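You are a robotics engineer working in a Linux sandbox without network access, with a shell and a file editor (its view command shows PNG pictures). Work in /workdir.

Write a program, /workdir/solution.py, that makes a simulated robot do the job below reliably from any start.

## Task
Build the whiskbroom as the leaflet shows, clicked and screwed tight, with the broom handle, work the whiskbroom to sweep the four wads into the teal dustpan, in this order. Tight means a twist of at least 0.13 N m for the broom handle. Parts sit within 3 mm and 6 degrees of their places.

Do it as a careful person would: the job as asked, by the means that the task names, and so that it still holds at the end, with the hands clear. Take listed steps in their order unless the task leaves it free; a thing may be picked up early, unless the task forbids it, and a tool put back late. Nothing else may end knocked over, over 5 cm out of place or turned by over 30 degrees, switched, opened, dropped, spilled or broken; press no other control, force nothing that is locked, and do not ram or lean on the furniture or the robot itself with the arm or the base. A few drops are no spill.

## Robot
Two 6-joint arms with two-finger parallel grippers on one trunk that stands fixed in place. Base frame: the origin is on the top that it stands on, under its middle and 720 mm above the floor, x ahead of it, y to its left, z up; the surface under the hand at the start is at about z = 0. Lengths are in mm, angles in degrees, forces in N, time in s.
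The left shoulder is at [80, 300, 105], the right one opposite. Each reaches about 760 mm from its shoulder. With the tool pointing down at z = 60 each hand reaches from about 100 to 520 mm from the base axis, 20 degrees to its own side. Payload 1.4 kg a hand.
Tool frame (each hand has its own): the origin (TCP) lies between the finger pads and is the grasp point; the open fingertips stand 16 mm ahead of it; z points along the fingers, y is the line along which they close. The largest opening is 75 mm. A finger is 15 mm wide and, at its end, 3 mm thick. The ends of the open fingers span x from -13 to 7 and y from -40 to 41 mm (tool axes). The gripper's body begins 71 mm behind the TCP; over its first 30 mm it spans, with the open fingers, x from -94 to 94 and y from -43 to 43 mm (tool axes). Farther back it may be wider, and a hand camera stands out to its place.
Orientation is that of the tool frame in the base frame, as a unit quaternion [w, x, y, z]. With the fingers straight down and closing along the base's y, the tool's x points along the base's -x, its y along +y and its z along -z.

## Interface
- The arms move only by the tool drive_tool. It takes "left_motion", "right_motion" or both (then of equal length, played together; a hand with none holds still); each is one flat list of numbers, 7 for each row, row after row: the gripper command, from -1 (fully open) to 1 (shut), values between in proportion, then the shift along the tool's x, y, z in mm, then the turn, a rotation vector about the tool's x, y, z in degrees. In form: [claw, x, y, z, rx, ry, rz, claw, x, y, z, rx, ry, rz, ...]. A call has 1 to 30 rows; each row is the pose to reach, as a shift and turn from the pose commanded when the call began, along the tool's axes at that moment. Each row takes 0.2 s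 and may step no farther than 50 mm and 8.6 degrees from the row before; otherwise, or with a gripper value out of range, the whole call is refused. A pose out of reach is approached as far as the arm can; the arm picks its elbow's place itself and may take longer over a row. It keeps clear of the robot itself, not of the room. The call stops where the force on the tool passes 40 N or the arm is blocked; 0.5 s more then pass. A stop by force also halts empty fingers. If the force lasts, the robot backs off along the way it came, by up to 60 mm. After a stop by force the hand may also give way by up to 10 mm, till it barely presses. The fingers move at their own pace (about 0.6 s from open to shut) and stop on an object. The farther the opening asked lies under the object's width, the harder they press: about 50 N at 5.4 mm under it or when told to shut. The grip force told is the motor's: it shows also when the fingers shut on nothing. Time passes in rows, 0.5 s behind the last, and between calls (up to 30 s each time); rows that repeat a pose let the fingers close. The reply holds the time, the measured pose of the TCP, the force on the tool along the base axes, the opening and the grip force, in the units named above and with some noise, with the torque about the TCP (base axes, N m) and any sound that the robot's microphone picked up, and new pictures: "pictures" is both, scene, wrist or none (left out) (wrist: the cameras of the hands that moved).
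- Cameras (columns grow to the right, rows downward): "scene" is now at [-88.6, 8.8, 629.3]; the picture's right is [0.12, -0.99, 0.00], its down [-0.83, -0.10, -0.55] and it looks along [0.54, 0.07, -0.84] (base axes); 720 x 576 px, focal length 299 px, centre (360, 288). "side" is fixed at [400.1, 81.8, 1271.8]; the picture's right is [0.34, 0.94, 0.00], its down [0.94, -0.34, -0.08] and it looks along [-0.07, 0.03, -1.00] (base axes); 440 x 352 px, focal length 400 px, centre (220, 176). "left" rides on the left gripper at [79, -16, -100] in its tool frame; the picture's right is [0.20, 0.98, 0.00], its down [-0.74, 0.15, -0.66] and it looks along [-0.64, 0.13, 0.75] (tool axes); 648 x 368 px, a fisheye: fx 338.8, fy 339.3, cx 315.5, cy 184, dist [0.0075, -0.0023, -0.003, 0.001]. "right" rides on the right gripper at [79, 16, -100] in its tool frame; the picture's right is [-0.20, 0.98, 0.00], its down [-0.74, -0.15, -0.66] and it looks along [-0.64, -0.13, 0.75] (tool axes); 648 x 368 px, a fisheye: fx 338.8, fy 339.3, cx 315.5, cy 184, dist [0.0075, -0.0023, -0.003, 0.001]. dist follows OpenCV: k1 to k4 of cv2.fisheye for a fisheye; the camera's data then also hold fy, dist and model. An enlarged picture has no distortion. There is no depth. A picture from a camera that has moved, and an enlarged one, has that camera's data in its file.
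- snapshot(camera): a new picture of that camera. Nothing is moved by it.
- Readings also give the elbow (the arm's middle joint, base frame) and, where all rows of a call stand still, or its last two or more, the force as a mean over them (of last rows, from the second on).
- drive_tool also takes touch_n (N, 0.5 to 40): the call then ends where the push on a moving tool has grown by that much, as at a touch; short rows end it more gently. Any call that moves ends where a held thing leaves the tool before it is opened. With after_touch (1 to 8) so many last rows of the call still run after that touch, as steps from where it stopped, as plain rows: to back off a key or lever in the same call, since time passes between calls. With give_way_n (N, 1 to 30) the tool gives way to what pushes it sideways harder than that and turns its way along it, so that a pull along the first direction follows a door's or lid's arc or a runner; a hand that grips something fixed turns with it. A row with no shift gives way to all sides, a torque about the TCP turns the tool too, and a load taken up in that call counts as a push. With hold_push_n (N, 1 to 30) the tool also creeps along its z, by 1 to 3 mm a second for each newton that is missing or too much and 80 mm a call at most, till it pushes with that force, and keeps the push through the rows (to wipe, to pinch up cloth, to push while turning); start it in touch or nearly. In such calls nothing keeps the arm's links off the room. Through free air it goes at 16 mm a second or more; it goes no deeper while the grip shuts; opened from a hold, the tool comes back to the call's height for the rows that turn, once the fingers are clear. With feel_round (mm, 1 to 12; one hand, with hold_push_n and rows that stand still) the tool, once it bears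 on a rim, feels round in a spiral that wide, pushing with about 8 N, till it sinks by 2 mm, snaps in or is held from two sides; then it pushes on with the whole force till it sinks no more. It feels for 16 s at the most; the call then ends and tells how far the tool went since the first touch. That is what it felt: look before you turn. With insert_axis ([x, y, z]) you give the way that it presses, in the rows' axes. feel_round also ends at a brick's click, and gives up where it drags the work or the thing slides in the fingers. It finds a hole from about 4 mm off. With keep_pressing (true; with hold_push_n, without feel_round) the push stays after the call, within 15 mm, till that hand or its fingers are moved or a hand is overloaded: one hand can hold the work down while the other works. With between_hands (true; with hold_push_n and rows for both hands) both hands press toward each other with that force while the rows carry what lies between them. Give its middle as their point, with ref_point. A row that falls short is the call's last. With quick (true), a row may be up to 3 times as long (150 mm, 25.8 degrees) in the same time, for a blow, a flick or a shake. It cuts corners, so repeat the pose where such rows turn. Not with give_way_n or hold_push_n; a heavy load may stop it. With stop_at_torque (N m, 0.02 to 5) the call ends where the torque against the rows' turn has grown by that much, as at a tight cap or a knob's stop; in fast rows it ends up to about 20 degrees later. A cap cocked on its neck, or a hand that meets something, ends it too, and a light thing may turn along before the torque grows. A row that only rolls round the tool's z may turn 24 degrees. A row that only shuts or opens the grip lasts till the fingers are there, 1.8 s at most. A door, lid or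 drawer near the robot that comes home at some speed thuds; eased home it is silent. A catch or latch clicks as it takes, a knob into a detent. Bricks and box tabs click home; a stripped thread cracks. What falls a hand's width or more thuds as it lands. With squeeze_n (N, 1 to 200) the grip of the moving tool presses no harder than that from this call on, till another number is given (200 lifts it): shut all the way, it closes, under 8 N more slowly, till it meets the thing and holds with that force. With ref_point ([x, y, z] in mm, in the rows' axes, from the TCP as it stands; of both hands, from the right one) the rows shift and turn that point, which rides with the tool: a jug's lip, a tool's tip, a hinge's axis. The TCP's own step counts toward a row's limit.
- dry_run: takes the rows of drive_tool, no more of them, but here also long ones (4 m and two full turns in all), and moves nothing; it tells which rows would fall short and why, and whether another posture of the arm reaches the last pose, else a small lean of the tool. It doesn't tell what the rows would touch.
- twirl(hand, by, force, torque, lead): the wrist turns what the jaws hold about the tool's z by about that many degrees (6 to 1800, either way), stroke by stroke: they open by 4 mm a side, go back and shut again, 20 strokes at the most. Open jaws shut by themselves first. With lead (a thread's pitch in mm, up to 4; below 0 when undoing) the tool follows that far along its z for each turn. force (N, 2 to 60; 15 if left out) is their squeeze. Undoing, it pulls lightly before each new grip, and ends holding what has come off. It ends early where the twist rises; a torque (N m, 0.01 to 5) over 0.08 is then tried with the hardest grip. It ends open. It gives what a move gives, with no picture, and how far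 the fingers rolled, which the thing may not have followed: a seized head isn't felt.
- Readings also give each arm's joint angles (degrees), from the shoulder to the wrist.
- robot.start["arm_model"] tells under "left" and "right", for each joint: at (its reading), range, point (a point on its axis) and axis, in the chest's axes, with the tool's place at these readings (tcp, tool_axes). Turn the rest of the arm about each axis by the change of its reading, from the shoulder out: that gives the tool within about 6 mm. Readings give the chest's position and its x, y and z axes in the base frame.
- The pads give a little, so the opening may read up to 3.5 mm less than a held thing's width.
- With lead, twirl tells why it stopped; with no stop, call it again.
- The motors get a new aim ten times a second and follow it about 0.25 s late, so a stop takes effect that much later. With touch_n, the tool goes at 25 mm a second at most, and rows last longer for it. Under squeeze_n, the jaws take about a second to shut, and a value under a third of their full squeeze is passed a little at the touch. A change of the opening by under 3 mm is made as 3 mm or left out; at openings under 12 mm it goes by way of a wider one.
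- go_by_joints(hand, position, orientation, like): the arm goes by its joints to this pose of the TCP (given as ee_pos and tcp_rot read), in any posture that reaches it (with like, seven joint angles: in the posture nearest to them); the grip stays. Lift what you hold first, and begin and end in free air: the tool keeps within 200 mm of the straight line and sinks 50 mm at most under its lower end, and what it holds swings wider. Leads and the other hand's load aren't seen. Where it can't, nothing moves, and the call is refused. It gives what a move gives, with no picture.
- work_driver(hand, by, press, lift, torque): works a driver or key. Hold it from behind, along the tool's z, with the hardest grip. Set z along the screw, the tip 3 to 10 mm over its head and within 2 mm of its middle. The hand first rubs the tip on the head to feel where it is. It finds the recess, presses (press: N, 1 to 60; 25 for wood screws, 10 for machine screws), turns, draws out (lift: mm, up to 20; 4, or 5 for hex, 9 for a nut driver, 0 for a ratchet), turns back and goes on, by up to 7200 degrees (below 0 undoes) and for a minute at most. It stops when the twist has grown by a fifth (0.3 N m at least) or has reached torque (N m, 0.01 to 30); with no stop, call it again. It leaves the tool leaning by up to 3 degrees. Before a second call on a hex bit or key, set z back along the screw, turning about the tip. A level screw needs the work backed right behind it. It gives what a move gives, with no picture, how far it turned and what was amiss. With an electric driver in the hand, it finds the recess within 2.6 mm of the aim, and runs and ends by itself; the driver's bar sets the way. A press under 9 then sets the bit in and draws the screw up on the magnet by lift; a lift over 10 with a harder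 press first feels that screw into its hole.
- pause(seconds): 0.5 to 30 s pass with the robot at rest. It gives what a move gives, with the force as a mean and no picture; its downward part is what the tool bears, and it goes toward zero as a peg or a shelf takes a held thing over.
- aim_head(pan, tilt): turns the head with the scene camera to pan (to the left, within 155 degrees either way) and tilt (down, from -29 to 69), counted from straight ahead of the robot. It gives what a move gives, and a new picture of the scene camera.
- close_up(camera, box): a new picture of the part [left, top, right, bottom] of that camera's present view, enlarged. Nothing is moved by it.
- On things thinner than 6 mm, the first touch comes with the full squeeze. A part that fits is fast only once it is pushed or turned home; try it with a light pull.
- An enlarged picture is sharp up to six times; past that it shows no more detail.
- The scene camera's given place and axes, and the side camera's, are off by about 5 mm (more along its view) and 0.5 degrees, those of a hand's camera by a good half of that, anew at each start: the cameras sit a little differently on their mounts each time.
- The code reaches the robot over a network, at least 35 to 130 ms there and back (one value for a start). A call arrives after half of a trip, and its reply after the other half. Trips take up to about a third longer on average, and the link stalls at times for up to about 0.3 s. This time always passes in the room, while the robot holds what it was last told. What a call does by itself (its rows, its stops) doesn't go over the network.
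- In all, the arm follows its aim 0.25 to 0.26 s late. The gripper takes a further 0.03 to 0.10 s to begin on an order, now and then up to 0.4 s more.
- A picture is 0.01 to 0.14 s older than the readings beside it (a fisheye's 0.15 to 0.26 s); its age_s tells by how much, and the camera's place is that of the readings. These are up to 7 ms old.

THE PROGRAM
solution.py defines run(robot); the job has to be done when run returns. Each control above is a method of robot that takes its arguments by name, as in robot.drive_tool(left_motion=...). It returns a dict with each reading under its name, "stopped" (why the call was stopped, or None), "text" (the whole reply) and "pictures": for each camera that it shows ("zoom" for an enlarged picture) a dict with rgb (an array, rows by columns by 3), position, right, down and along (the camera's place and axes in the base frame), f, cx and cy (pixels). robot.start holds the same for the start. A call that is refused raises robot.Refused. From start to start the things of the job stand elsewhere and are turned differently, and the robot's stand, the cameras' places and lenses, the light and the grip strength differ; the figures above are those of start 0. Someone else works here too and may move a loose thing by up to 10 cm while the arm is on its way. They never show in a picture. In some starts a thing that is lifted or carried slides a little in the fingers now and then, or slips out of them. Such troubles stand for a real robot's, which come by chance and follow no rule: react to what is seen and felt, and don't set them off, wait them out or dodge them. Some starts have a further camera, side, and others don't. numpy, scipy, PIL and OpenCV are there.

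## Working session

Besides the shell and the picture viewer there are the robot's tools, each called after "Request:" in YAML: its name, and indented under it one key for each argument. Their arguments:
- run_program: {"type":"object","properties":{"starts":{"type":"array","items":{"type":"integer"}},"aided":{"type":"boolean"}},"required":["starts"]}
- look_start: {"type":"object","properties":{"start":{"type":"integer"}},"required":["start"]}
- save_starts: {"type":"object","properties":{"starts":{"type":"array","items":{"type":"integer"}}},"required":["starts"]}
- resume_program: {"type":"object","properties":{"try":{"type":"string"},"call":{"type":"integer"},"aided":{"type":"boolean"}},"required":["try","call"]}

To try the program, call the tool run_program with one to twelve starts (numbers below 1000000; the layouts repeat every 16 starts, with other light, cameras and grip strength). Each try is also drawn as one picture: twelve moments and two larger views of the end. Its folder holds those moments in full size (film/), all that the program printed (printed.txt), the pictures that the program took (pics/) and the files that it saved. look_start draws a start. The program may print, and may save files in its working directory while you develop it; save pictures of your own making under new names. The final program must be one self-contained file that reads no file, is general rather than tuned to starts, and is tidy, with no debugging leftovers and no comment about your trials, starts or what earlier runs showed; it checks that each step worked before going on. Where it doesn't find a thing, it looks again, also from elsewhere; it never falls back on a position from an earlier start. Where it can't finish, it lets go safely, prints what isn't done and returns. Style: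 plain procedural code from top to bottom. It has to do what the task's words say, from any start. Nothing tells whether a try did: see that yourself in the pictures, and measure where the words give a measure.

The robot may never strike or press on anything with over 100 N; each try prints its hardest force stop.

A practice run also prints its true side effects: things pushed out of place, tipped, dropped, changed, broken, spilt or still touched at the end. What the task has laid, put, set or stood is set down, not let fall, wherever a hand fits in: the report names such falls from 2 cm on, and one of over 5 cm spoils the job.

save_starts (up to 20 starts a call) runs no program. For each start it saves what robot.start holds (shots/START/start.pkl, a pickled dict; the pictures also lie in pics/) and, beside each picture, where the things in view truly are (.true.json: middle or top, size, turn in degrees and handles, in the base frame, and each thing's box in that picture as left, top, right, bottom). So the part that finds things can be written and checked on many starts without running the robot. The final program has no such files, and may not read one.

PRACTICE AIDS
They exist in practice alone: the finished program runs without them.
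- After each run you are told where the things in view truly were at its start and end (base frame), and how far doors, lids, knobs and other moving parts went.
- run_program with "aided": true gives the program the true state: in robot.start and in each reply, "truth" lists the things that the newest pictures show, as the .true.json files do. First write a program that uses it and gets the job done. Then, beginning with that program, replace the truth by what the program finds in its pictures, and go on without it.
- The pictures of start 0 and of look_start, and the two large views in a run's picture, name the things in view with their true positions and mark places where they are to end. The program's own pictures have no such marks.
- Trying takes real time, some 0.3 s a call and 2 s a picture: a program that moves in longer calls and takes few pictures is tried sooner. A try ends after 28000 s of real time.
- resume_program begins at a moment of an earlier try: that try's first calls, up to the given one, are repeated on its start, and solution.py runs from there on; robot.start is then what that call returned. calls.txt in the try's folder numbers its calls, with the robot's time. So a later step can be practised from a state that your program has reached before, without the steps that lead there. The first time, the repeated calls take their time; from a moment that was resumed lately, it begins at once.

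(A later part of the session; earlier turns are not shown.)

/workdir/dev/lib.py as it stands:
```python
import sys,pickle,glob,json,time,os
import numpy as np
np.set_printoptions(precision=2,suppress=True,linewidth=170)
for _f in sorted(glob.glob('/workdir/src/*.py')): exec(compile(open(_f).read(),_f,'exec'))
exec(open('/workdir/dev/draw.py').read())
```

```bash
cd /workdir && cat dev/sv.py; sed -n '/DROP tuft 5/,+40p' runs/053_start269/log.txt | cut -c1-220; echo; sed -n '/DROP tuft 3/,+70p' runs/053_start261/log.txt | cut -c1-220
```

```text
# sv RUN first-call last-call [scale] [cols] [raw]: views with overlays
exec(open('dev/lib.py').read())
V=load(sys.argv[1]); a,b=int(sys.argv[2]),int(sys.argv[3]); ims=[]
for v in V:
    if a<=v['n']<=b and (v['f']>480 or 'wide' in sys.argv):
        im=v['rgb'].copy()
        if 'raw' not in sys.argv:
            for n,p in v['things'].items():
                if n in PARTS: draw_part(im,v,n,p,(0,255,0))
            if 'held' in v: draw_part(im,v,*v['held'])
        cv2.putText(im,f"{v['n']} {v['hand']} {v.get('tag','')}",(5,25),0,.8,(255,255,0),2); ims.append(im)
sheet(ims,int(sys.argv[5]) if len(sys.argv)>5 else 3,'a',float(sys.argv[4]) if len(sys.argv)>4 else .6); print(len(ims))
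[220 t=415 cpu=71] DROP tuft 5 [ 14. 135. 177.]
[221 t=416 cpu=71] HEARD thud
[223 t=419 cpu=71] PRINT dropped on purpose 
[224 t=420 cpu=71] get_clear left None
[225 t=421 cpu=71] get_clear right None
[240 t=452 cpu=76] best_pose tuft 5 (array([ 81.1, 160.6,  84.6]), 'tilt', 82, 'yaw', -178, np.float64(0.09))
[240 t=452 cpu=77] best_pose tuft 5 (array([ 91.6, 194.9,  12.1]), 'tilt', 48, 'yaw', -26, np.float64(0.2))
[240 t=452 cpu=78] best_pose tuft 5 (array([112.2, 191. ,   6.1]), 'tilt', 88, 'yaw', 85, np.float64(0.26))
[240 t=452 cpu=80] best_pose tuft 5 (array([ 90.1, 193.3,  16.2]), 'tilt', 49, 'yaw', 31, np.float64(0.17))
[252 t=474 cpu=84] best_pose tuft 5 (array([145.9, 137.5,  61.2]), 'tilt', 59, 'yaw', 39, np.float64(0.06))
[252 t=474 cpu=86] best_pose tuft 5 (array([145.4, 142. ,  57.6]), 'tilt', 51, 'yaw', 20, np.float64(0.07))
[252 t=474 cpu=87] best_pose tuft 5 (array([145.7, 137.2,  52.2]), 'tilt', 58, 'yaw', 139, np.float64(0.06))
[252 t=474 cpu=88] best_pose tuft 5 (array([178.7, 113.9,   6.5]), 'tilt', 55, 'yaw', -26, np.float64(0.23))
[264 t=494 cpu=93] best_pose tuft 5 (array([170.5, 156.9,   6.1]), 'tilt', 88, 'yaw', 107, np.float64(0.19))
[264 t=494 cpu=95] best_pose tuft 5 (array([ 88.8, 174.3,  57.2]), 'tilt', 46, 'yaw', 47, np.float64(0.07))
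[264 t=494 cpu=96] best_pose tuft 5 (array([127. , 185.6,   8.1]), 'tilt', 53, 'yaw', 161, np.float64(0.26))
[264 t=494 cpu=97] best_pose tuft 5 (array([145.2, 142.6,   6.1]), 'tilt', 88, 'yaw', -45, np.float64(0.25))
[277 t=514 cpu=102] best_pose tuft 5 (array([121.5, 274.6,   0.7]), 'tilt', 5, 'yaw', 156, np.float64(0.32))
[277 t=514 cpu=103] best_pose tuft 5 (array([129.3, 286. ,   6.9]), 'tilt', 85, 'yaw', -108, np.float64(0.3))
[277 t=514 cpu=104] best_pose tuft 5 (array([113.1, 274.9,  13.5]), 'tilt', 91, 'yaw', 91, np.float64(0.36))
[277 t=514 cpu=105] best_pose tuft 5 (array([130.9, 286.7,   7.4]), 'tilt', 88, 'yaw', -128, np.float64(0.31))
[303 t=554 cpu=114] best_pose tuft 5 (array([  90. , -251.2,   35.3]), 'tilt', 89, 'yaw', 5, np.float64(0.18))
[303 t=554 cpu=115] best_pose tuft 5 (array([  91.2, -252.6,   34.7]), 'tilt', 88, 'yaw', 180, np.float64(0.18))
[303 t=554 cpu=117] best_pose tuft 5 (array([ 125. , -135.1,  -52.5]), 'tilt', 36, 'yaw', -140, np.float64(-0.07))
[303 t=554 cpu=118] best_pose tuft 5 (array([  94.9, -262. ,   29.1]), 'tilt', 96, 'yaw', 19, np.float64(0.27))
[316 t=587 cpu=125] best_pose tuft 5 (array([-102.9,  400.4,   12.6]), 'tilt', 88, 'yaw', -87, np.float64(0.23))
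[316 t=587 cpu=126] best_pose tuft 5 (array([-104.3,  400.3,   12.8]), 'tilt', 88, 'yaw', -88, np.float64(0.23))
[316 t=587 cpu=127] best_pose tuft 5 (array([-99.3, 395.8,  18. ]), 'tilt', 121, 'yaw', 167, np.float64(0.0))
[316 t=587 cpu=129] best_pose tuft 5 (array([-105.4,  403. ,   10.9]), 'tilt', 85, 'yaw', -85, np.float64(0.26))
[345 t=636 cpu=138] best_pose tuft 5 (array([  92.9, -415.4,   50.6]), 'tilt', 101, 'yaw', 176, np.float64(0.21))
[345 t=636 cpu=139] best_pose tuft 5 (array([  84.9, -296.5,   51.8]), 'tilt', 112, 'yaw', -21, np.float64(0.32))
[345 t=636 cpu=141] best_pose tuft 5 (array([  89. , -305.1,   41.4]), 'tilt', 91, 'yaw', -177, np.float64(0.31))
[345 t=636 cpu=142] best_pose tuft 5 (array([  89. , -351.4,   50.7]), 'tilt', 95, 'yaw', -172, np.float64(0.18))
[357 t=658 cpu=146] PRINT the tuft 5 was not found 
[358 t=661 cpu=146] get_clear left None
[359 t=662 cpu=146] get_clear right None
[373 t=682 cpu=153] best_pose tuft 5 (array([ 73.5, 179. ,  63. ]), 'tilt', 35, 'yaw', 48, np.float64(0.08))
[373 t=682 cpu=154] best_pose tuft 5 (array([ 80.7, 198.5,  62.3]), 'tilt', 63, 'yaw', 62, np.float64(0.07))
[373 t=682 cpu=155] best_pose tuft 5 (array([ 77.9, 187. ,  49.1]), 'tilt', 45, 'yaw', -18, np.float64(0.09))
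[373 t=682 cpu=157] best_pose tuft 5 (array([ 61.5, 174.7,  78.1]), 'tilt', 35, 'yaw', 46, np.float64(0.08))
[385 t=702 cpu=163] best_pose tuft 5 (array([112.3, 183.7,  60.3]), 'tilt', 63, 'yaw', 64, np.float64(-0.0))

[130 t=259 cpu=57] DROP tuft 3 [-127.  210.  145.]
[133 t=263 cpu=57] PRINT dropped on purpose 
[134 t=264 cpu=57] get_clear left None
[135 t=265 cpu=58] get_clear right None
[148 t=286 cpu=63] best_pose tuft 3 (array([-135.7,  206.3,   14.5]), 'tilt', 64, 'yaw', 0, np.float64(0.72))
[148 t=286 cpu=63] search tuft 3 
[148 t=286 cpu=63] plan_move left tuft 3 ('h-6 l11 lo', np.float64(24.4), array([  0., -64.,  35.]), np.True_)
[157 t=303 cpu=66] best_pose tuft 3 (array([-135.6,  206.4,   14.8]), 'tilt', 64, 'yaw', -1, np.float64(0.63))
[161 t=311 cpu=70] best_pose tuft 3 (array([-135.6,  206.4,   14.8]), 'tilt', 64, 'yaw', 1, np.float64(0.68))
[161 t=311 cpu=70] plan_move left tuft 3 ('h-4 l11 lo', np.float64(24.4), array([  0., -64.,  35.]), np.True_)
[167 t=327 cpu=71] settle 1 [ 0.2 -1.1 -0.4] [-0.1  0.2 -0.1]
[168 t=328 cpu=71] take left tuft 3 [23.7, 0.0]
[178 t=350 cpu=75] check_hold [ 3.1  0.6 -0.9  0.4 -1.8  0.3] at [  2.9 -63.3 126.1] share 0.64 [0.0, 0.21]
[183 t=362 cpu=75] settle 4 [ 0.7 -0.7  0.4] [-0.2  0.   0.2]
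[185 t=362 cpu=76] check_hold [-0.1  0.  -0.2  0.1 -0.2  0.1] at [  0.7 -64.4 117.2] share 0.63 [0.1, 0.0]
[188 t=366 cpu=76] check_hold [ 1.6  0.3  1.   0.1 -0.   0.8] at [  8.6 -66.3 105.5] share 0.64 [0.15, 0.24]
[193 t=377 cpu=76] settle 4 [-0.1 -1.   1.1] [-0.2 -0.1 -0. ]
[195 t=377 cpu=77] check_hold [-2.8 -0.5 -1.  -0.4  0.6  1.4] at [ -4.1 -64.  117.1] share 0.71 [0.0, 0.0]
[199 t=387 cpu=77] settle 4 [-0.5 -0.   0.6] [-0.1 -0.1  0.1]
[201 t=387 cpu=77] check_hold [-0.1 -0.1 -0.   0.1  0.1 -0.2] at [ -1.8 -62.7 117.6] share 0.72 [0.08, 0.0]
[204 t=390 cpu=80] check_hold [ 3.2  0.3  1.2  0.  -0.8 -0.3] at [  9.1 -66.  104.7] share 0.67 [0.0, 0.0]
[209 t=404 cpu=80] settle 4 [ 0.9 -0.6  0.8] [-0.2 -0.2 -0.3]
[211 t=404 cpu=81] check_hold [-1.8 -0.2 -0.8  0.   0.7 -0.1] at [ -2.1 -63.3 117. ] share 0.70 [0.08, 0.22]
[214 t=407 cpu=84] check_hold [ 2.4  0.2  1.2 -0.  -0.6 -0.4] at [  9.3 -65.9 104.7] share 0.66 [0.15, 0.24]
[218 t=419 cpu=84] settle 3 [-0.1 -0.1 -0.6] [ 0.3 -0.1  0.1]
[220 t=419 cpu=87] check_hold [-3.5 -0.3 -1.5 -0.   0.6  1.4] at [ -4.9 -63.  114.9] share 0.65 [0.12, 0.0]
[224 t=430 cpu=87] settle 4 [-1.1  0.3 -0.7] [0.2 0.2 0.2]
[226 t=430 cpu=87] check_hold [ 0.1 -0.   0.2  0.1 -0.1 -0.1] at [ -2.2 -62.3 116.5] share 0.71 [0.13, 0.0]
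[229 t=434 cpu=90] check_hold [ 3.2  0.1  1.  -0.2 -0.6  0.2] at [  8.9 -66.3 105.6] share 0.63 [0.0, 0.0]
[234 t=447 cpu=90] settle 4 [ 0.6 -0.1 -0.1] [ 0.  -0.1  0. ]
[236 t=447 cpu=93] check_hold [-2.9 -0.1 -0.7  0.1  0.6 -0.3] at [ -3.4 -62.7 116.2] share 0.68 [0.11, 0.0]
[236 t=447 cpu=93] PRINT the tuft 3 did not go on 
[238 t=453 cpu=93] get_clear left None
[239 t=454 cpu=93] get_clear right None
[248 t=465 cpu=94] check_hold [ 0.7 -0.   0.  -0.1 -0.2 -0.5] at [ -0.9 -63.5 124.4] share 0.76 [0.0, 0.15]
[253 t=475 cpu=94] settle 4 [-0.9  0.2 -0.8] [-0.1  0.2  0.1]
[255 t=475 cpu=97] check_hold [-0.  -0.1  0.2 -0.  -0.2 -0.2] at [ -0.9 -63.6 116.4] share 0.71 [0.11, 0.23]
[258 t=481 cpu=99] check_hold [ 1.4  0.1  0.8  0.  -0.1 -0.5] at [  8.1 -66.9 103.8] share 0.72 [0.0, 0.23]
[260 t=487 cpu=99] settle 1 [-0.   0.  -0.7] [0.2 0.2 0.2]
[262 t=487 cpu=101] check_hold [-0.7 -0.1 -0.8  0.  -0.   0. ] at [ -2.  -62.6 115.6] share 0.70 [0.09, 0.25]
[265 t=493 cpu=102] check_hold [ 1.   0.1  0.9 -0.1  0.1 -0.1] at [  8.5 -66.  105.6] share 0.75 [0.18, 0.18]
[267 t=497 cpu=102] settle 1 [-0.3 -0.1  0.1] [-0.2  0.1  0.1]
[269 t=497 cpu=104] check_hold [-1.3 -0.1 -1.   0.  -0.2  0.3] at [ -2.7 -62.8 116.1] share 0.68 [0.1, 0.18]
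[273 t=509 cpu=104] settle 4 [ 0.4 -1.   1. ] [-0.2 -0.  -0.1]
[275 t=509 cpu=107] check_hold [-0.6 -0.1 -0.1 -0.1  0.1  0.2] at [ -1.4 -63.6 117.8] share 0.70 [0.1, 0.21]
[278 t=515 cpu=110] check_hold [ 1.5  0.2  0.8  0.   0.2 -0.4] at [  8.2 -67.  104.2] share 0.70 [0.15, 0.21]
[283 t=528 cpu=110] settle 4 [0.8 0.3 0.2] [ 0.1 -0.2 -0.2]
[285 t=528 cpu=112] check_hold [-1.3 -0.2 -0.7 -0.  -0.1  0.2] at [ -1.7 -62.5 116.5] share 0.72 [0.13, 0.16]
[288 t=534 cpu=113] check_hold [ 1.7  0.2  1.   0.  -0.1 -0.3] at [  8.  -66.7 105. ] share 0.75 [0.18, 0.23]
[293 t=544 cpu=113] settle 4 [ 0.6 -0.   1.4] [-0.3 -0.2 -0.2]
[295 t=544 cpu=115] check_hold [-4.4 -0.8 -1.7 -0.6  0.2  0.3] at [ -5.  -63.3 116.7] share 0.63 [0.15, 0.27]
[298 t=554 cpu=115] settle 3 [ 0.3 -0.3 -0.3] [ 0.  -0.2 -0.1]
[300 t=554 cpu=118] check_hold [-0.2 -0.1  0.  -0.2 -0.1 -0.1] at [ -1.1 -62.9 116.7] share 0.62 [0.09, 0.21]
[303 t=560 cpu=121] check_hold [ 0.7 -0.1  0.4 -0.   0.2 -0.1] at [  5.1 -62.9 100.5] share 0.65 [0.0, 0.27]
[304 t=564 cpu=121] PRINT the tuft 3 did not go on 
[306 t=566 cpu=121] get_clear left None
[307 t=567 cpu=121] get_clear right None
[312 t=583 cpu=123] check_hold [ 1.   0.5  2.2  0.4 -0.7 -0.6] at [-83.  -16.6  36.9] share 0.71 [-1.0]
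[316 t=590 cpu=123] set_down left 
[316 t=590 cpu=123] put_aside left None
[318 t=598 cpu=123] plan_move right tuft 3 ('h21 l7 lo', np.float64(24.4), array([-83., -64.,  15.]), np.False_)
[318 t=598 cpu=124] plan_move left tuft 3 ('h15 l4 hi', np.float64(24.4), array([  0., -64.,  35.]), np.True_)
[326 t=611 cpu=127] best_pose tuft 3 (array([-91. , -11.9,  21.2]), 'tilt', 87, 'yaw', -54, np.float64(0.49))
[331 t=618 cpu=130] best_pose tuft 3 (array([-88. , -17.2,  14.9]), 'tilt', 80, 'yaw', -150, np.float64(0.57))
[335 t=626 cpu=134] best_pose tuft 3 (array([-87.5, -18.6,  14.6]), 'tilt', 79, 'yaw', -146, np.float64(0.53))
[335 t=626 cpu=134] plan_move left tuft 3 ('h17 l4 hi', np.float64(24.4), array([  0., -64.,  35.]), np.True_)
[344 t=647 cpu=134] settle 3 [ 0.1  0.9 -0.7] [0.1 0.1 0.2]
[345 t=648 cpu=134] take left tuft 3 [23.5, 0.0]
[355 t=668 cpu=138] check_hold [-0.3 -0.2 -3.  -0.2  0.   1.6] at [  2.1 -62.4 124.8] share 0.68 [0.0, 0.28]
[358 t=676 cpu=138] settle 2 [ 0.4  0.3 -0.1] [-0.  -0.2  0.2]
[360 t=676 cpu=139] check_hold [ 0.4  0.1  0.1  0.2 -0.2  0.3] at [  0.7 -63.4 116.9] share 0.68 [0.0, 0.28]
```

```bash
cd /workdir && cat src/30_shapes.py
```

```text
# ---------------------------------------------------------------- shapes
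# A solid is a convex body: its corners, its planes and its edges with the two faces at each.


def solid(corners):
    corners = np.asarray(corners, float)
    hull = ConvexHull(corners)
    edges, faces = [], []
    for i, triangle in enumerate(hull.simplices):
        for k, j in enumerate(hull.neighbors[i]):
            if j > i and hull.equations[i, :3] @ hull.equations[j, :3] < 0.9999:
                edges.append(corners[np.delete(triangle, k)])
                faces.append(hull.equations[[i, j], :3])
    return {"corners": corners[hull.vertices], "planes": np.unique(hull.equations.round(5), axis=0),
            "edges": np.array(edges), "faces": np.array(faces)}


def block(xs, ys, zs):
    return solid([(x, y, z) for x in xs for y in ys for z in zs])


def box(half_x, half_y, z0, z1, x=0.0, y=0.0):
    return block((x - half_x, x + half_x), (y - half_y, y + half_y), (z0, z1))


def circle(radius, z, sides=24):
    a = np.arange(sides) * 2 * np.pi / sides
    return np.c_[radius * np.cos(a), radius * np.sin(a), np.full(sides, z)]


def drum(*rings, sides=24):
    """A round solid through rings given as (radius, z)."""
    return solid(np.vstack([circle(radius, z, sides) for radius, z in rings]))


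def outline(points):
    """The edges of a closed polygon."""
    points = np.asarray(points, float)
    return np.stack([points, np.roll(points, -1, 0)], 1)


def rectangle(half_x, half_y, z, x=0.0, y=0.0):
    return outline([(x + a * half_x, y + b * half_y, z) for a, b in ((-1, -1), (1, -1), (1, 1), (-1, 1))])


def placed_planes(shape, pose):
    """The planes of each solid of a shape that stands at a pose."""
    out = []
    for body in shape:
        normals = body["planes"][:, :3] @ pose[:3, :3].T
        out.append(np.c_[normals, body["planes"][:, 3] - normals @ pose[:3, 3]])
    return out


def ray_span(planes, origin, rays):
    """How far along each ray it enters and leaves a solid."""
    slope = rays @ planes[:, :3].T
    slope[np.abs(slope) < 1e-9] = 1e-9
    t = -(planes[:, :3] @ origin + planes[:, 3]) / slope
    return np.where(slope < 0, t, -1e9).max(1), np.where(slope > 0, t, 1e9).min(1)


def hidden(solids, eye, points, depth=0.7):
    """Which points lie behind one of the solids as seen from the eye."""
    far = np.linalg.norm(points - eye, axis=1)
    rays = (points - eye) / far[:, None]
    out = np.zeros(len(points), bool)
    for planes in solids:
        enter, leave = ray_span(planes, eye, rays)
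        out |= np.minimum(leave, far) - np.maximum(enter, 0) > depth
    return out


def gaps(solids, points):
    """About how far each point is from the nearest of the solids; below zero inside one."""
    firsts = np.cumsum([0] + [len(planes) for planes in solids[:-1]])
    planes = np.vstack(solids)
    return np.maximum.reduceat(points @ planes[:, :3].T + planes[:, 3], firsts, axis=1).min(1)


def finger_shape(width, side, pad=0.0):
    """One finger in the tool's frame: a plate that is given by x, thickness and z of its corners."""
    pieces = (((6.5, 3, 15.5), (-6.5, 3, 15.5), (-55, 18, -38), (-55, 25, -69), (9.5, 25, -69), (8, 14, -30)),
              ((-55, 18, -38), (-94, 24, -51), (-94, 25, -69), (-55, 25, -69)))
    return [solid([(x + math.copysign(pad, x), side * (width / 2 + y), z + pad)
                   for x, thick, z in piece for y in (-pad, thick + pad)]) for piece in pieces]


def gripper_shape(width, pad=1.5):
    return [block((-96, 9), (-46, 46), (-200, -60))] + finger_shape(width, 1, pad) + finger_shape(width, -1, pad)


UPPER_ARM = box(32, 32, 0, 264)
FOREARM = box(30, 30, 0, 270, x=-60)
WRIST = box(62, 33, 28, 107, x=-30)

# The kit.
MAT_TOP = 9.3
BAR_TOP = 101.0
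HOLDER_TOP = 41.3
SLOTS = [25.5 * (i - 2.5) for i in range(6)]
HOLDERS = [(x, y) for x in (-150, -40) for y in (155, 215, 275)]
MAT = box(119.8, 299.6, 0, MAT_TOP, x=-90.1)
POSTS = [box(23.8, 8.85, MAT_TOP, 97, y=y) for y in (-88.85, 88.85)]
HOLDER_BLOCKS = [box(12, 16.8, MAT_TOP, HOLDER_TOP, x, y) for x, y in HOLDERS]
BAR = [box(15, 88, 89, BAR_TOP)]
BAR_LINES = np.vstack([rectangle(15, 88, BAR_TOP)] + [rectangle(5.9, 10.85, BAR_TOP, y=y) for y in SLOTS])
GRID_LINES = np.array([[(-30.4 + 50 * i, -295, MAT_TOP), (-30.4 + 50 * i, 295, MAT_TOP)] for i in range(-3, 2)]
                      + [[(-205, 29.6 + 50 * i, MAT_TOP), (25, 29.6 + 50 * i, MAT_TOP)] for i in range(-6, 6)])
MAT_LINES = rectangle(119.8, 299.6, MAT_TOP, x=-90.1)
HANDLE_PEG = (-95, -190, MAT_TOP)
SPARE_PEG = box(8, 8, MAT_TOP, 21, -95, -265)
LEAFLET = [solid([(x, y, z) for x, z in ((-9, 0), (183, 270), (198, 0), (198, 270)) for y in (-217, 217)])]
WALL = [block((-300, 800), (-100, 0), (0, 900))]
NEAREST_WALL = -455

# The parts, each with its origin in the middle of its underside as it stands in the broom.
TUFT = [solid(np.vstack([box(5.45, 11.75, 1, 2)["corners"], box(4.75, 10.05, 70, 70.7)["corners"]])), box(5.8, 10.7, 70.7, 84.3),
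        solid(np.vstack([box(9, 12.2, 84.3, 95.5)["corners"], box(7.5, 10.7, 96, 97)["corners"]]))]
SHOULDER = [solid([(x, side * y, z) for x in (-15, 15) for side in (-1, 1)
                   for y, z in ((83, 0), (83, 16), (69, 26.5), (16, 47.7))]),
            drum((12, 47.7), (12, 54)), drum((5, 54), (5, 74.8), (3.8, 76), sides=12)]
COLLAR = [drum((14.5, 0), (14.5, 12))]
HANDLE = [drum((10.5, 0), (10.5, 59.8)), drum((8.5, 59.8), (8.5, 113.7), (7.25, 115))]
SLEEVE = [drum((12.6, 0), (12.6, 47))]
RING = shift(0, 0, 19) @ turn_y(90)
CAP = [drum((12.5, 0), (12.5, 11.5), (10.5, 13.5)),
       {**solid(carry(RING, drum((6.8, -1.75), (7.75, 0), (6.8, 1.75), sides=16)["corners"])), "ring": True}]
BRISTLE_REACH = 76.0
BROOM_IN_JIG = shift(0, 0, 16.7)
BROOM = [solid(body["corners"] + (0, 0, seat - 16.7)) for shape, seat in (
    (SHOULDER[:2], 101), (BAR, 0), ([box(6, BRISTLE_REACH, 0.7, 72.3)], 16.7), (COLLAR, 155), (HANDLE[:1], 167.5),
    (SLEEVE, 227.3), (CAP[:1], 274.7), ([drum((7.75, 13.5), (7.75, 26.7), sides=8)], 274.7)) for body in shape]

# The dustpan has its origin under the middle of its back wall and its mouth toward x.
LIP, CREST, PAN_INSIDE = 130.0, 87.0, 91.5
PAN_HANDLE = shift(0, 0, 41) @ turn_y(-84.3)
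PAN = [block((-2, CREST), (-94, 94), (0, 3)),
       solid([(x, y, z) for x, z in ((LIP, 0), (CREST, 0), (CREST, 7.6)) for y in (-94, 94)]),
       block((-2.2, 0.3), (-94, 94), (0, 48)),
       *(solid([(x, side * y, z) for x, z in ((-2, 0), (-2, 48), (49, 48), (119, 3), (119, 0)) for y in (PAN_INSIDE, 94)])
         for side in (-1, 1)),
       solid(carry(PAN_HANDLE, drum((9.5, 0), (11.5, 40), (10.5, 116), (5, 128), sides=12)["corners"]))]
WAD = [drum((8, 0), (15, 8), (15, 19), (8, 27), sides=8)]


def holes(radius, *heights):
    return np.vstack([outline(circle(radius, z, 16)) for z in heights])


def part(shape, colours, lines=np.zeros((0, 2, 3)), lying=()):
    """What a thing looks like: its solids with their colours, further lines on it, and how it may rest."""
    corners = np.vstack([body["corners"] for body in shape])
    bulk = np.vstack([body["corners"] for body in shape if "ring" not in body])
    centre = (bulk.min(0) + bulk.max(0)) / 2
    rests = [tip @ shift(-centre) for tip in [np.eye(4), *lying]]
    return {"shape": shape, "colours": colours, "lines": lines, "centre": centre,
            "radius": np.linalg.norm(corners - centre, axis=1).max(),
            "rests": [shift(0, 0, -carry(rest, corners)[:, 2].min()) @ rest for rest in rests]}


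TUFTS = [f"tuft {i + 1}" for i in range(6)]
WADS = [f"{colour} wad" for colour in ("amber", "red", "purple", "green")]
PARTS = {"bar": part(BAR, ["orange"], BAR_LINES[4:]),
         "shoulder": part(SHOULDER, ["orange"] * 3, rectangle(10.7, 78, 0), [turn_y(90)]),
         "collar": part(COLLAR, ["teal"], holes(5.8, 0, 12), [turn_y(90)]),
         "handle": part(HANDLE, ["white"] * 2, lying=[turn_y(91)]),
         "sleeve": part(SLEEVE, ["black"], holes(9.1, 0, 47), [turn_y(90)]),
         "cap": part(CAP, ["teal"] * 2, holes(9.1, 0),
                     [turn_y(tip) @ turn_z(spin) for tip in (90, 124) for spin in (0, 45, 90, 135)]),
         **{name: part(TUFT, ["brown", "black", "black"], lying=[turn_y(88), turn_x(90)]) for name in TUFTS},
         "broom": part(BROOM, ["orange"] * 3 + ["brown", "teal", "white", "black", "teal", "teal"],
                       lying=[turn_y(90), turn_y(-90)]),
         "dustpan": part(PAN, ["teal", "slate"] + ["teal"] * 4),
         **{name: part(WAD, name.split()[:1]) for name in WADS}}
```

```bash
cd /workdir && python dev/sv.py 053_start269 222 252 0.55 3 raw && cp v/a.png v/b269.png && python dev/sv.py 053_start261 133 190 0.55 4 && cp v/a.png v/b261.png
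```

```text
3
8
```

View /workdir/v/b269.png

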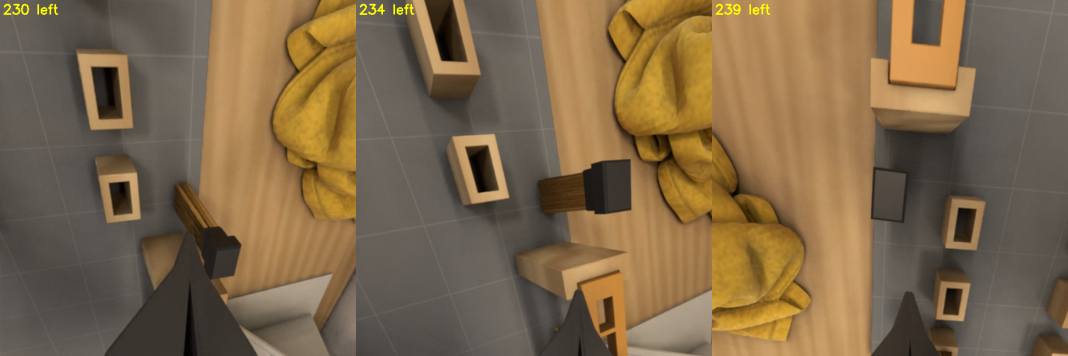

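View /workdir/v/b261.png

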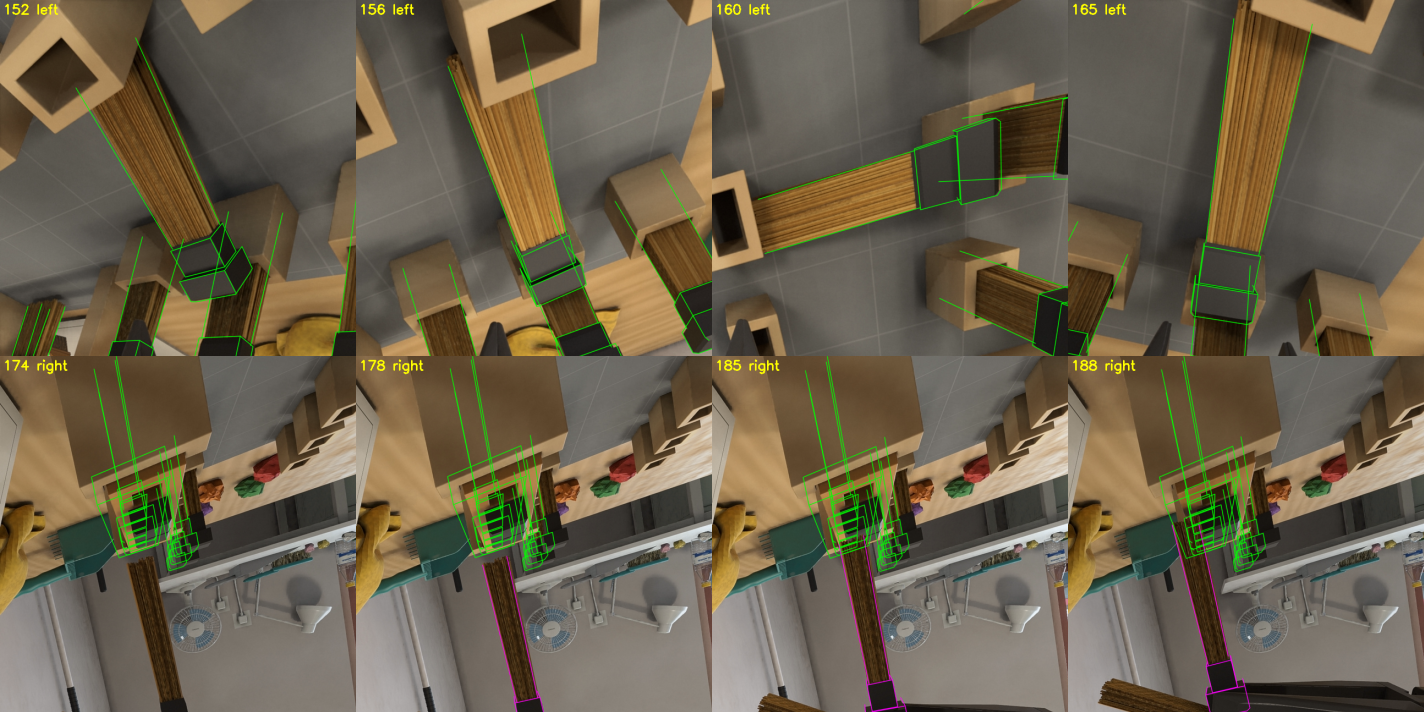

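```bash
cd /workdir && for s in 257 259 263; do echo == $s; sed -n '/DROP handle/,$p' runs/053_start$s/log.txt | grep -vE 'get_clear|settle' | cut -c1-170 | awk '!(/best_pose/ && /float64\((-|0\.[0-3])/)' | head -42; done
```

```text
== 257
[464 t=875 cpu=141] DROP handle [ -82. -179.  131.]
[467 t=879 cpu=141] PRINT dropped on purpose 
[477 t=895 cpu=145] check_hold [ 2.2  6.6 -4.3 -1.1  0.  -0.2] at [ 13.9   8.2 189. ] share 0.49 [0.0, 0.0]
[484 t=907 cpu=146] check_hold [-2.5  3.1 -3.4 -0.   0.2  0.5] at [  0.5   9.  183.7] share 0.37 [0.25, 0.0]
[490 t=918 cpu=148] check_hold [ 3.9  2.5 -1.6  3.3 -1.6 -0.5] at [  4.3   1.4 175. ] share 0.35 [0.26, 0.0]
[496 t=928 cpu=149] check_hold [-1.6 -1.1 -0.6 -1.2  0.2  0.3] at [ -7.1  -3.7 178.1] share 0.34 [0.25, 0.0]
[501 t=937 cpu=151] check_hold [ 1.7  6.6 -0.8 -0.9  0.2 -0.5] at [  1.8   6.3 179.6] share 0.36 [0.2, 0.0]
[507 t=947 cpu=152] check_hold [  0.2  -0.7 -16.8  -8.1  -0.2  -0. ] at [  1.   -0.6 161.4] share 0.45 [0.22, 0.1]
[513 t=958 cpu=154] check_hold [ 0.4  0.7 -2.1 -1.1 -0.  -0.1] at [ -1.4  -2.1 172.3] share 0.35 [0.31, 0.18]
[519 t=968 cpu=155] check_hold [ 0.1  3.7 -1.3  2.  -0.  -0. ] at [ -0.    3.5 178.2] share 0.34 [0.0, 0.13]
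[519 t=968 cpu=155] PRINT the handle did not go on 
[628 t=1175 cpu=221] best_pose handle (array([ 112.3, -302. ,   10.5]), 'tilt', 84, 'yaw', 20, np.float64(0.4))
[653 t=1235 cpu=238] PRINT the handle was not found 
[656 t=1243 cpu=238] HEARD thud
[656 t=1243 cpu=238] PRINT the right arm does not reach that far 
[672 t=1271 cpu=248] best_pose handle (array([108.2, -75.7,  11.8]), 'tilt', 84, 'yaw', 121, np.float64(0.41))
[767 t=1459 cpu=312] best_pose handle (array([-106.7, -265.2,   38.9]), 'tilt', 105, 'yaw', 72, np.float64(0.55))
[767 t=1459 cpu=314] search handle 
[767 t=1459 cpu=315] plan_move right handle ('h66 l23 hi', np.int64(21), array([  0.,   0., 168.]), np.True_)
[776 t=1482 cpu=320] best_pose handle (array([-106.5, -260.9,   29.9]), 'tilt', 100, 'yaw', 42, np.float64(0.68))
[776 t=1482 cpu=321] plan_move right handle ('h46 l35 hi', np.int64(21), array([  0.,   0., 168.]), np.True_)
[788 t=1514 cpu=323] take right handle [0.0, 19.5]
[799 t=1539 cpu=327] check_hold [-0.2 -1.   1.9  0.3 -0.  -0. ] at [  8.4  -4.4 189.3] share 0.49 [0.31, 0.0]
[806 t=1550 cpu=328] check_hold [-0.6 -1.8  0.5  0.7  0.8 -0. ] at [  3.7  -2.6 178.2] share 0.42 [0.34, 0.18]
[812 t=1561 cpu=330] check_hold [-0.5 -0.9  0.4  0.7  0.5  0. ] at [  5.5  -3.3 181.2] share 0.42 [0.29, 0.11]
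[818 t=1571 cpu=332] check_hold [ 0.4  1.   1.7 -0.3 -0.3  0. ] at [ -1.1   2.2 181.4] share 0.44 [0.27, 0.18]
[821 t=1575 cpu=333] check_hold [ 0.1 -0.  -1.  -0.2 -0.2  0. ] at [  0.1  -0.1 178. ] share 0.45 [0.25, 0.15]
[825 t=1589 cpu=333] HEARD thud
[826 t=1589 cpu=334] height_seen right handle (None, np.float64(0.08))
[832 t=1607 cpu=334] height_seen right handle (None, np.float64(0.06))
[845 t=1637 cpu=341] PRINT the handle did not get tight 
[861 t=1666 cpu=350] best_pose handle (array([-161.5,   77.5,   19.8]), 'tilt', 90, 'yaw', 72, np.float64(0.7))
[861 t=1666 cpu=351] search handle 
[862 t=1675 cpu=352] plan_move left handle ('h-31 l19 lo', np.int64(21), array([-125.,  107.,   21.]), np.False_)
[870 t=1688 cpu=358] best_pose handle (array([-161.7,   77.1,   19.8]), 'tilt', 90, 'yaw', 72, np.float64(0.8))
[870 t=1688 cpu=359] plan_move left handle ('h-30 l19 lo', np.int64(21), array([-125.,  107.,   21.]), np.False_)
[877 t=1702 cpu=359] take left handle [19.2, 39.0]
[881 t=1710 cpu=360] check_hold [-0.1  0.   0.6  0.8  0.   0.1] at [-124.2  108.9   42. ] share 0.77 [-1.0]
[885 t=1717 cpu=360] set_down left 
[893 t=1731 cpu=366] best_pose handle (array([-124.4,  110.5,   21. ]), 'tilt', 91, 'yaw', 5, np.float64(0.63))
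[897 t=1739 cpu=371] best_pose handle (array([-123.2,  110.4,   20. ]), 'tilt', 90, 'yaw', 1, np.float64(0.72))
[897 t=1739 cpu=371] plan_move left handle ('h16 l1 hi', np.int64(21), array([ -0.,   0., 167.]), np.True_)
== 259
[631 t=1233 cpu=234] DROP handle [ -29. -112.  211.]
[634 t=1237 cpu=234] PRINT dropped on purpose 
[661 t=1285 cpu=251] best_pose handle (array([107.3, -81.7,  10.5]), 'tilt', 88, 'yaw', -94, np.float64(0.59))
[661 t=1285 cpu=254] search handle 
[662 t=1297 cpu=258] PRINT neither hand found a way to take the handle 
[713 t=1390 cpu=298] best_pose handle (array([  90.7, -342.7,   10.5]), 'tilt', 88, 'yaw', 99, np.float64(0.47))
[713 t=1390 cpu=299] best_pose handle (array([  89.6, -343.1,   12.3]), 'tilt', 90, 'yaw', -6, np.float64(0.46))
[713 t=1390 cpu=300] best_pose handle (array([  90.6, -329.6,   10.4]), 'tilt', 87, 'yaw', 159, np.float64(0.4))
[713 t=1390 cpu=301] best_pose handle (array([  89.6, -349. ,   10.5]), 'tilt', 89, 'yaw', 30, np.float64(0.49))
[713 t=1390 cpu=301] search handle 
[714 t=1404 cpu=306] PRINT neither hand found a way to take the handle 
[728 t=1430 cpu=315] best_pose handle (array([  90.9, -351.1,   10.5]), 'tilt', 89, 'yaw', 94, np.float64(0.47))
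[728 t=1430 cpu=317] best_pose handle (array([  91. , -340.6,   11.2]), 'tilt', 84, 'yaw', 177, np.float64(0.46))
[728 t=1430 cpu=318] best_pose handle (array([  90.6, -344.2,   17.5]), 'tilt', 95, 'yaw', -86, np.float64(0.43))
[728 t=1430 cpu=320] best_pose handle (array([  91.5, -302.4,   11.8]), 'tilt', 91, 'yaw', -101, np.float64(0.44))
[728 t=1430 cpu=320] search handle 
[729 t=1443 cpu=324] PRINT neither hand found a way to take the handle 
[758 t=1501 cpu=345] best_pose handle (array([  93. , -236.7,   15.7]), 'tilt', 94, 'yaw', 88, np.float64(0.49))
[758 t=1501 cpu=347] best_pose handle (array([  91.2, -342.8,   10.5]), 'tilt', 89, 'yaw', 54, np.float64(0.52))
[758 t=1501 cpu=348] best_pose handle (array([  91.2, -343. ,   10.5]), 'tilt', 90, 'yaw', -180, np.float64(0.51))
[758 t=1501 cpu=348] search handle 
[760 t=1518 cpu=354] PRINT neither hand found a way to take the handle 
[774 t=1546 cpu=365] best_pose handle (array([  90.1, -349.2,   14.1]), 'tilt', 93, 'yaw', -4, np.float64(0.45))
[774 t=1546 cpu=366] search handle 
[775 t=1558 cpu=371] PRINT neither hand found a way to take the handle 
[791 t=1586 cpu=381] best_pose handle (array([  91.1, -342.5,   12.3]), 'tilt', 92, 'yaw', -76, np.float64(0.45))
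[791 t=1586 cpu=383] best_pose handle (array([  90.9, -341.3,   10.9]), 'tilt', 90, 'yaw', -1, np.float64(0.47))
[791 t=1586 cpu=384] best_pose handle (array([ 196.6, -301.3,   10.6]), 'tilt', 90, 'yaw', -1, np.float64(0.5))
[791 t=1586 cpu=385] best_pose handle (array([  90.9, -342. ,   10.4]), 'tilt', 93, 'yaw', -69, np.float64(0.47))
[791 t=1586 cpu=385] search handle 
[792 t=1599 cpu=388] PRINT neither hand found a way to take the handle 
[792 t=1599 cpu=388] GAVE UP handle
[792 t=1599 cpu=388] GAVE UP giving up
== 263
[401 t=746 cpu=118] DROP handle [ 15. -54. 269.]
[402 t=747 cpu=118] HEARD thud
[404 t=750 cpu=118] PRINT dropped on purpose 
[497 t=914 cpu=167] best_pose handle (array([  95.5, -224.6,   21.8]), 'tilt', 95, 'yaw', 40, np.float64(0.4))
[538 t=1002 cpu=184] PRINT the handle was not found 
[633 t=1187 cpu=239] best_pose handle (array([  69.2, -207.5,   12. ]), 'tilt', 90, 'yaw', 161, np.float64(0.61))
[633 t=1187 cpu=241] best_pose handle (array([  94.1, -268.9,   22.7]), 'tilt', 96, 'yaw', 158, np.float64(0.4))
[633 t=1187 cpu=241] search handle 
[633 t=1187 cpu=241] plan_move right handle ('h41 l13 hi', np.int64(21), array([  0.,  -0., 168.]), np.True_)
[641 t=1202 cpu=247] best_pose handle (array([  70.3, -207.9,   10.7]), 'tilt', 90, 'yaw', 179, np.float64(0.69))
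[641 t=1202 cpu=248] PRINT the right hand found no way to take the handle 
[652 t=1228 cpu=258] best_pose handle (array([  70. , -207.8,   10.7]), 'tilt', 90, 'yaw', 178, np.float64(0.66))
[657 t=1236 cpu=262] best_pose handle (array([  70.1, -207.9,   10.7]), 'tilt', 90, 'yaw', 178, np.float64(0.58))
[661 t=1245 cpu=265] best_pose handle (array([  70.2, -207.8,   10.6]), 'tilt', 90, 'yaw', 175, np.float64(0.57))
[669 t=1261 cpu=268] take right handle [0.0, 15.2]
[674 t=1276 cpu=269] check_hold [-0.9  0.5  0.5  0.   0.6 -0.1] at [-125.5  -42.5   25.2] share 0.56 [-1.0]
[678 t=1282 cpu=269] set_down right 
[678 t=1282 cpu=269] put_aside right None
[678 t=1282 cpu=269] pick_out handle None
[678 t=1282 cpu=269] PRINT the handle had to be moved to a free place first 
[681 t=1292 cpu=270] plan_move right handle ('h50 l57 lo', np.int64(21), array([  0.,  -0., 168.]), np.True_)
[689 t=1304 cpu=277] best_pose handle (array([-126. ,  -41.4,    9.5]), 'tilt', 0, 'yaw', 39, np.float64(0.59))
[693 t=1313 cpu=281] PRINT the handle is not where it was seen 
[708 t=1345 cpu=291] best_pose handle (array([-147.8,  -25.8,   20.1]), 'tilt', 90, 'yaw', -50, np.float64(0.41))
[708 t=1345 cpu=292] best_pose handle (array([-153.1,  -29.9,   19.9]), 'tilt', 90, 'yaw', -53, np.float64(0.53))
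[708 t=1345 cpu=293] search handle 
[708 t=1345 cpu=294] plan_move right handle ('h33 l42 lo', np.int64(21), array([-125.,  -40.,    9.]), np.False_)
[716 t=1364 cpu=299] best_pose handle (array([-152.7,  -29.9,   19.9]), 'tilt', 90, 'yaw', -51, np.float64(0.71))
[716 t=1364 cpu=299] plan_move right handle ('h36 l45 lo', np.int64(21), array([-125.,  -40.,    9.]), np.False_)
[724 t=1378 cpu=300] take right handle [0.0, 19.5]
[729 t=1391 cpu=301] check_hold [ 0.5 -0.4  0.5  0.1 -0.1 -0. ] at [-124.8  -39.9   25.6] share 0.71 [-1.0]
[733 t=1398 cpu=301] set_down right 
[742 t=1420 cpu=307] PRINT the handle is not where it was seen 
[758 t=1450 cpu=318] best_pose handle (array([-123.9,  -39.6,    9.4]), 'tilt', 0, 'yaw', 75, np.float64(0.67))
[758 t=1450 cpu=318] search handle 
[758 t=1450 cpu=318] plan_move right handle ('h45 l57 lo', np.int64(21), array([  0.,  -0., 168.]), np.True_)
[767 t=1468 cpu=325] PRINT the handle is not where it was seen 
[767 t=1468 cpu=325] GAVE UP handle
[767 t=1468 cpu=325] GAVE UP giving up
```

```bash
cd /workdir && echo == 266; sed -n '/DROP cap/,$p' runs/053_start266/log.txt | grep -vE 'get_clear|settle' | cut -c1-170 | awk '!(/best_pose/ && /float64\((-|0\.[0-3])/)' | head -48; echo == 267;  sed -n '/DROP shoulder/,$p' runs/053_start267/log.txt | grep -vE 'get_clear|settle' | cut -c1-170 | head -8; cat dev/w4.py; cat dev/ck.py | head -40
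```

```text
== 266
[682 t=1337 cpu=208] DROP cap [ -38. -172.   75.]
[685 t=1340 cpu=208] PRINT dropped on purpose 
[700 t=1366 cpu=224] best_pose cap (array([ -29.6, -167.2,    9.3]), 'tilt', 0, 'yaw', 116, np.float64(0.79))
[700 t=1366 cpu=224] search cap 
[700 t=1366 cpu=226] plan_move right cap ('h6 l9 lo', np.int64(25), array([-125.,  -40.,    9.]), np.False_)
[708 t=1390 cpu=237] best_pose cap (array([ -29.6, -167.2,    9.3]), 'tilt', 0, 'yaw', 116, np.float64(0.88))
[708 t=1390 cpu=239] plan_move right cap ('h6 l9 lo', np.int64(25), array([-125.,  -40.,    9.]), np.False_)
[715 t=1413 cpu=240] take right cap [0.0, 23.0]
[719 t=1423 cpu=241] check_hold [ 1.8  2.6 -2.2 -1.1  0.4 -0. ] at [-121.   -41.9   26.5] share 0.89 [-1.0]
[723 t=1430 cpu=241] set_down right 
[731 t=1444 cpu=252] best_pose cap (array([-125.6,  -42.9,    9.3]), 'tilt', 0, 'yaw', 168, np.float64(0.9))
[731 t=1444 cpu=252] plan_move right cap ('h38 l51 lo', np.int64(25), array([ -0.,   0., 275.]), np.True_)
[739 t=1464 cpu=253] take right cap [0.0, 23.8]
[750 t=1483 cpu=256] check_hold [ 0.   0.2  0.3 -1.7  1.6  0. ] at [  4.3  -3.  294.1] share 0.70 [0.37, 0.4]
[757 t=1495 cpu=257] check_hold [ 5.3  4.8  0.2  2.3 -1.5 -0.3] at [  0.2  13.3 283.9] share 0.67 [0.61, 0.25]
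[761 t=1500 cpu=260] check_hold [-3.  -2.7  0.3 -0.6  0.6  0.7] at [ -4.5  -1.3 283.7] share 0.73 [0.68, 0.23]
[766 t=1510 cpu=262] check_hold [-2.7 -2.4 -0.4  1.1 -1.4 -0.5] at [ -2.5  -2.6 285. ] share 0.68 [0.57, 0.21]
[772 t=1521 cpu=264] check_hold [ 0.   0.   0.2 -1.3  1.4 -0. ] at [  0.8   0.6 283.5] share 0.69 [0.54, 0.2]
[778 t=1532 cpu=265] check_hold [ 0.5  0.5  0.2 -1.1  1.2  0.1] at [  0.5   0.3 283.5] share 0.72 [0.53, 0.23]
[781 t=1539 cpu=265] push right False
[782 t=1542 cpu=265] push right False
[783 t=1545 cpu=265] push right False
[783 t=1545 cpu=265] PRINT the cap did not click 
[795 t=1564 cpu=269] check_hold [-0.3 -0.4 -0.1 -0.4  0.1 -0. ] at [  1.3  -3.6 286.7] share 0.77 [0.47, 0.41]
[801 t=1572 cpu=270] check_hold [ 0.3  0.3  0.   0.1 -0.1  0. ] at [ -0.1   0.  282.7] share 0.76 [0.44, 0.26]
[804 t=1579 cpu=270] push right False
[805 t=1582 cpu=270] push right False
[806 t=1585 cpu=270] push right False
[806 t=1585 cpu=270] PRINT the cap did not click 
[813 t=1602 cpu=273] check_hold [ 3.   2.7  0.2  2.  -1.8  0. ] at [-122.3  -38.9   25.7] share 0.92 [-1.0]
[817 t=1609 cpu=273] set_down right 
[817 t=1609 cpu=273] put_aside right None
[818 t=1614 cpu=273] plan_move right cap ('h40 l51 lo', np.int64(25), array([  0.,   0., 275.]), np.True_)
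[826 t=1630 cpu=284] best_pose cap (array([-126.8,  -42.1,    9.3]), 'tilt', 0, 'yaw', 180, np.float64(0.69))
[826 t=1630 cpu=284] plan_move right cap ('h50 l51 lo', np.int64(25), array([  0.,   0., 275.]), np.True_)
[830 t=1646 cpu=284] PRINT the cap is not where it was seen 
[833 t=1654 cpu=285] plan_move right cap ('h50 l51 lo', np.int64(25), array([  0.,   0., 275.]), np.True_)
[842 t=1670 cpu=291] PRINT the cap is not where it was seen 
[857 t=1699 cpu=306] best_pose cap (array([-79.3, -83.5,   9.3]), 'tilt', 0, 'yaw', -2, np.float64(0.87))
[857 t=1699 cpu=306] search cap 
[857 t=1699 cpu=309] plan_move right cap ('h128 l0 lo', np.int64(25), array([-125.,  -40.,    9.]), np.False_)
[867 t=1729 cpu=320] best_pose cap (array([-79.1, -83.6,   9.3]), 'tilt', 0, 'yaw', 177, np.float64(0.87))
[867 t=1729 cpu=322] plan_move right cap ('h59 l0 lo', np.int64(25), array([-125.,  -40.,    9.]), np.False_)
[874 t=1752 cpu=323] take right cap [0.0, 23.5]
[878 t=1757 cpu=324] check_hold [-1.4  1.5 -2.4 -0.3 -0.4  0.5] at [-124.8  -41.9   26.8] share 0.89 [-1.0]
[882 t=1764 cpu=324] set_down right 
[892 t=1786 cpu=336] best_pose cap (array([-123.7,  -42.5,    9.3]), 'tilt', 0, 'yaw', 171, np.float64(0.9))
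[892 t=1786 cpu=336] plan_move right cap ('h41 l51 lo', np.int64(25), array([  0.,   0., 275.]), np.True_)
== 267
[528 t=962 cpu=213] DROP shoulder [-159.  -20.  150.]
[529 t=962 cpu=213] HEARD thud
[531 t=965 cpu=213] PRINT dropped on purpose 
[546 t=989 cpu=221] best_pose shoulder (array([-88.5, -30.1,  26.9]), 'tilt', 93, 'yaw', 170, np.float64(0.77))
[546 t=989 cpu=221] search shoulder 
[547 t=1000 cpu=225] PRINT neither hand found a way to take the shoulder 
[562 t=1024 cpu=232] best_pose shoulder (array([-88.6, -30.1,  27.1]), 'tilt', 93, 'yaw', -175, np.float64(0.72))
[562 t=1024 cpu=232] search shoulder 
exec(open('dev/w2.py').read().split("\nif __name__")[0])
def trial(name):
    out=[]
    for hand in SIDE:
        t=time.time(); p=plan_pinch(hand,name); t=time.time()-t
        if not p: continue
        tool,w=p; set_joints(hand,joints_for(hand,tool),w); pose=pose_of(name); arms[hand]['taken from']=[pose]; hold(hand,name,pose)
        in_tool = arms[hand]["held"][1]; tl=in_tool.copy()
        axis, square = in_tool[:3, 2], in_tool[:3, 2] * (1, 0, 1)
        swing = turn(angle_between(axis, square) * unit(np.cross(axis, square)))
        hold(hand,name,swung(held_pose(hand),tool_now(hand)))
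        set_joints(hand,joints_for(hand,shift(0,0,45)@tool),w)
        got=[]; globals()['set_down']=lambda h,p:got.append(p)
        try:
            put_aside(hand); path=find_path(hand,joints_for(hand,shift(0,0,18)@tool_for(hand,got[0])),12) or find_path(hand,joints_for(hand,shift(0,0,18)@tool_for(hand,got[0])),4)
            note_release(hand,got[0]); set_joints(hand,PARKED[hand])
            res=middle_of(name,got[0]).round(),'path',path is not None,'then %.0f'%min(effort(h,name,seat_station(name)) for h in SIDE)
        except Trouble as e: res=e
        return hand,tf(tool),'skew %.0f w %.0f at %.0f'%(angle_between(axis,square),w,carry(inverse(tl),(0,0,10))[2]),'%.1fs'%t,res
if __name__=='__main__':
  for line in open(sys.argv[1]).readlines()[int(sys.argv[2])::2]:
    w=line.split()
    if w[4]=='1': continue
    name,zone,run=dropped(int(w[0]),'tuft' if 'tuft' in w[2] else w[2])
    print(w[0],name,zone,middle_of(name,pose_of(name)).round(),round(heading(pose_of(name)[:3,2])),trial(name),flush=True)
exec(open('/workdir/dev/lib.py').read())
from scipy.spatial.transform import Rotation as Rot
def set_joints(h,j,w=40):
    T=links(h,j)[-1]; world['reading'].update({h+'_ee_pos':T[:3,3],h+'_tcp_rot':Rot.from_matrix(T[:3,:3]).as_quat()[[3,0,1,2]],h+'_width':w}); arms[h]['aim']=np.array(j,float)
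def load_ck(run,name):
    n,done,a,w,t=pickle.load(open(glob.glob(f'/workdir/runs/{run}*/ck_{name}.pkl')[0],'rb'))
    arms.clear(); arms.update(a); world.clear(); world.update(w); world['reading']={'t':0}
    for h in SIDE: set_joints(h,arms[h]['aim'])
    if 'GRIPS_' not in globals(): globals()['GRIPS_']=all_grips()
    world['grips']=GRIPS_; world.setdefault('tried',[]); put_thing('table',[block((-900,900),(-900,1200),(-700,0))])
    return t
def tf(T): return 'h%.0f l%.0f %s'%(heading(T[:3,2]),angle_between(T[:3,2],-UP),'lo' if T[2,0]<0 else 'hi')
```

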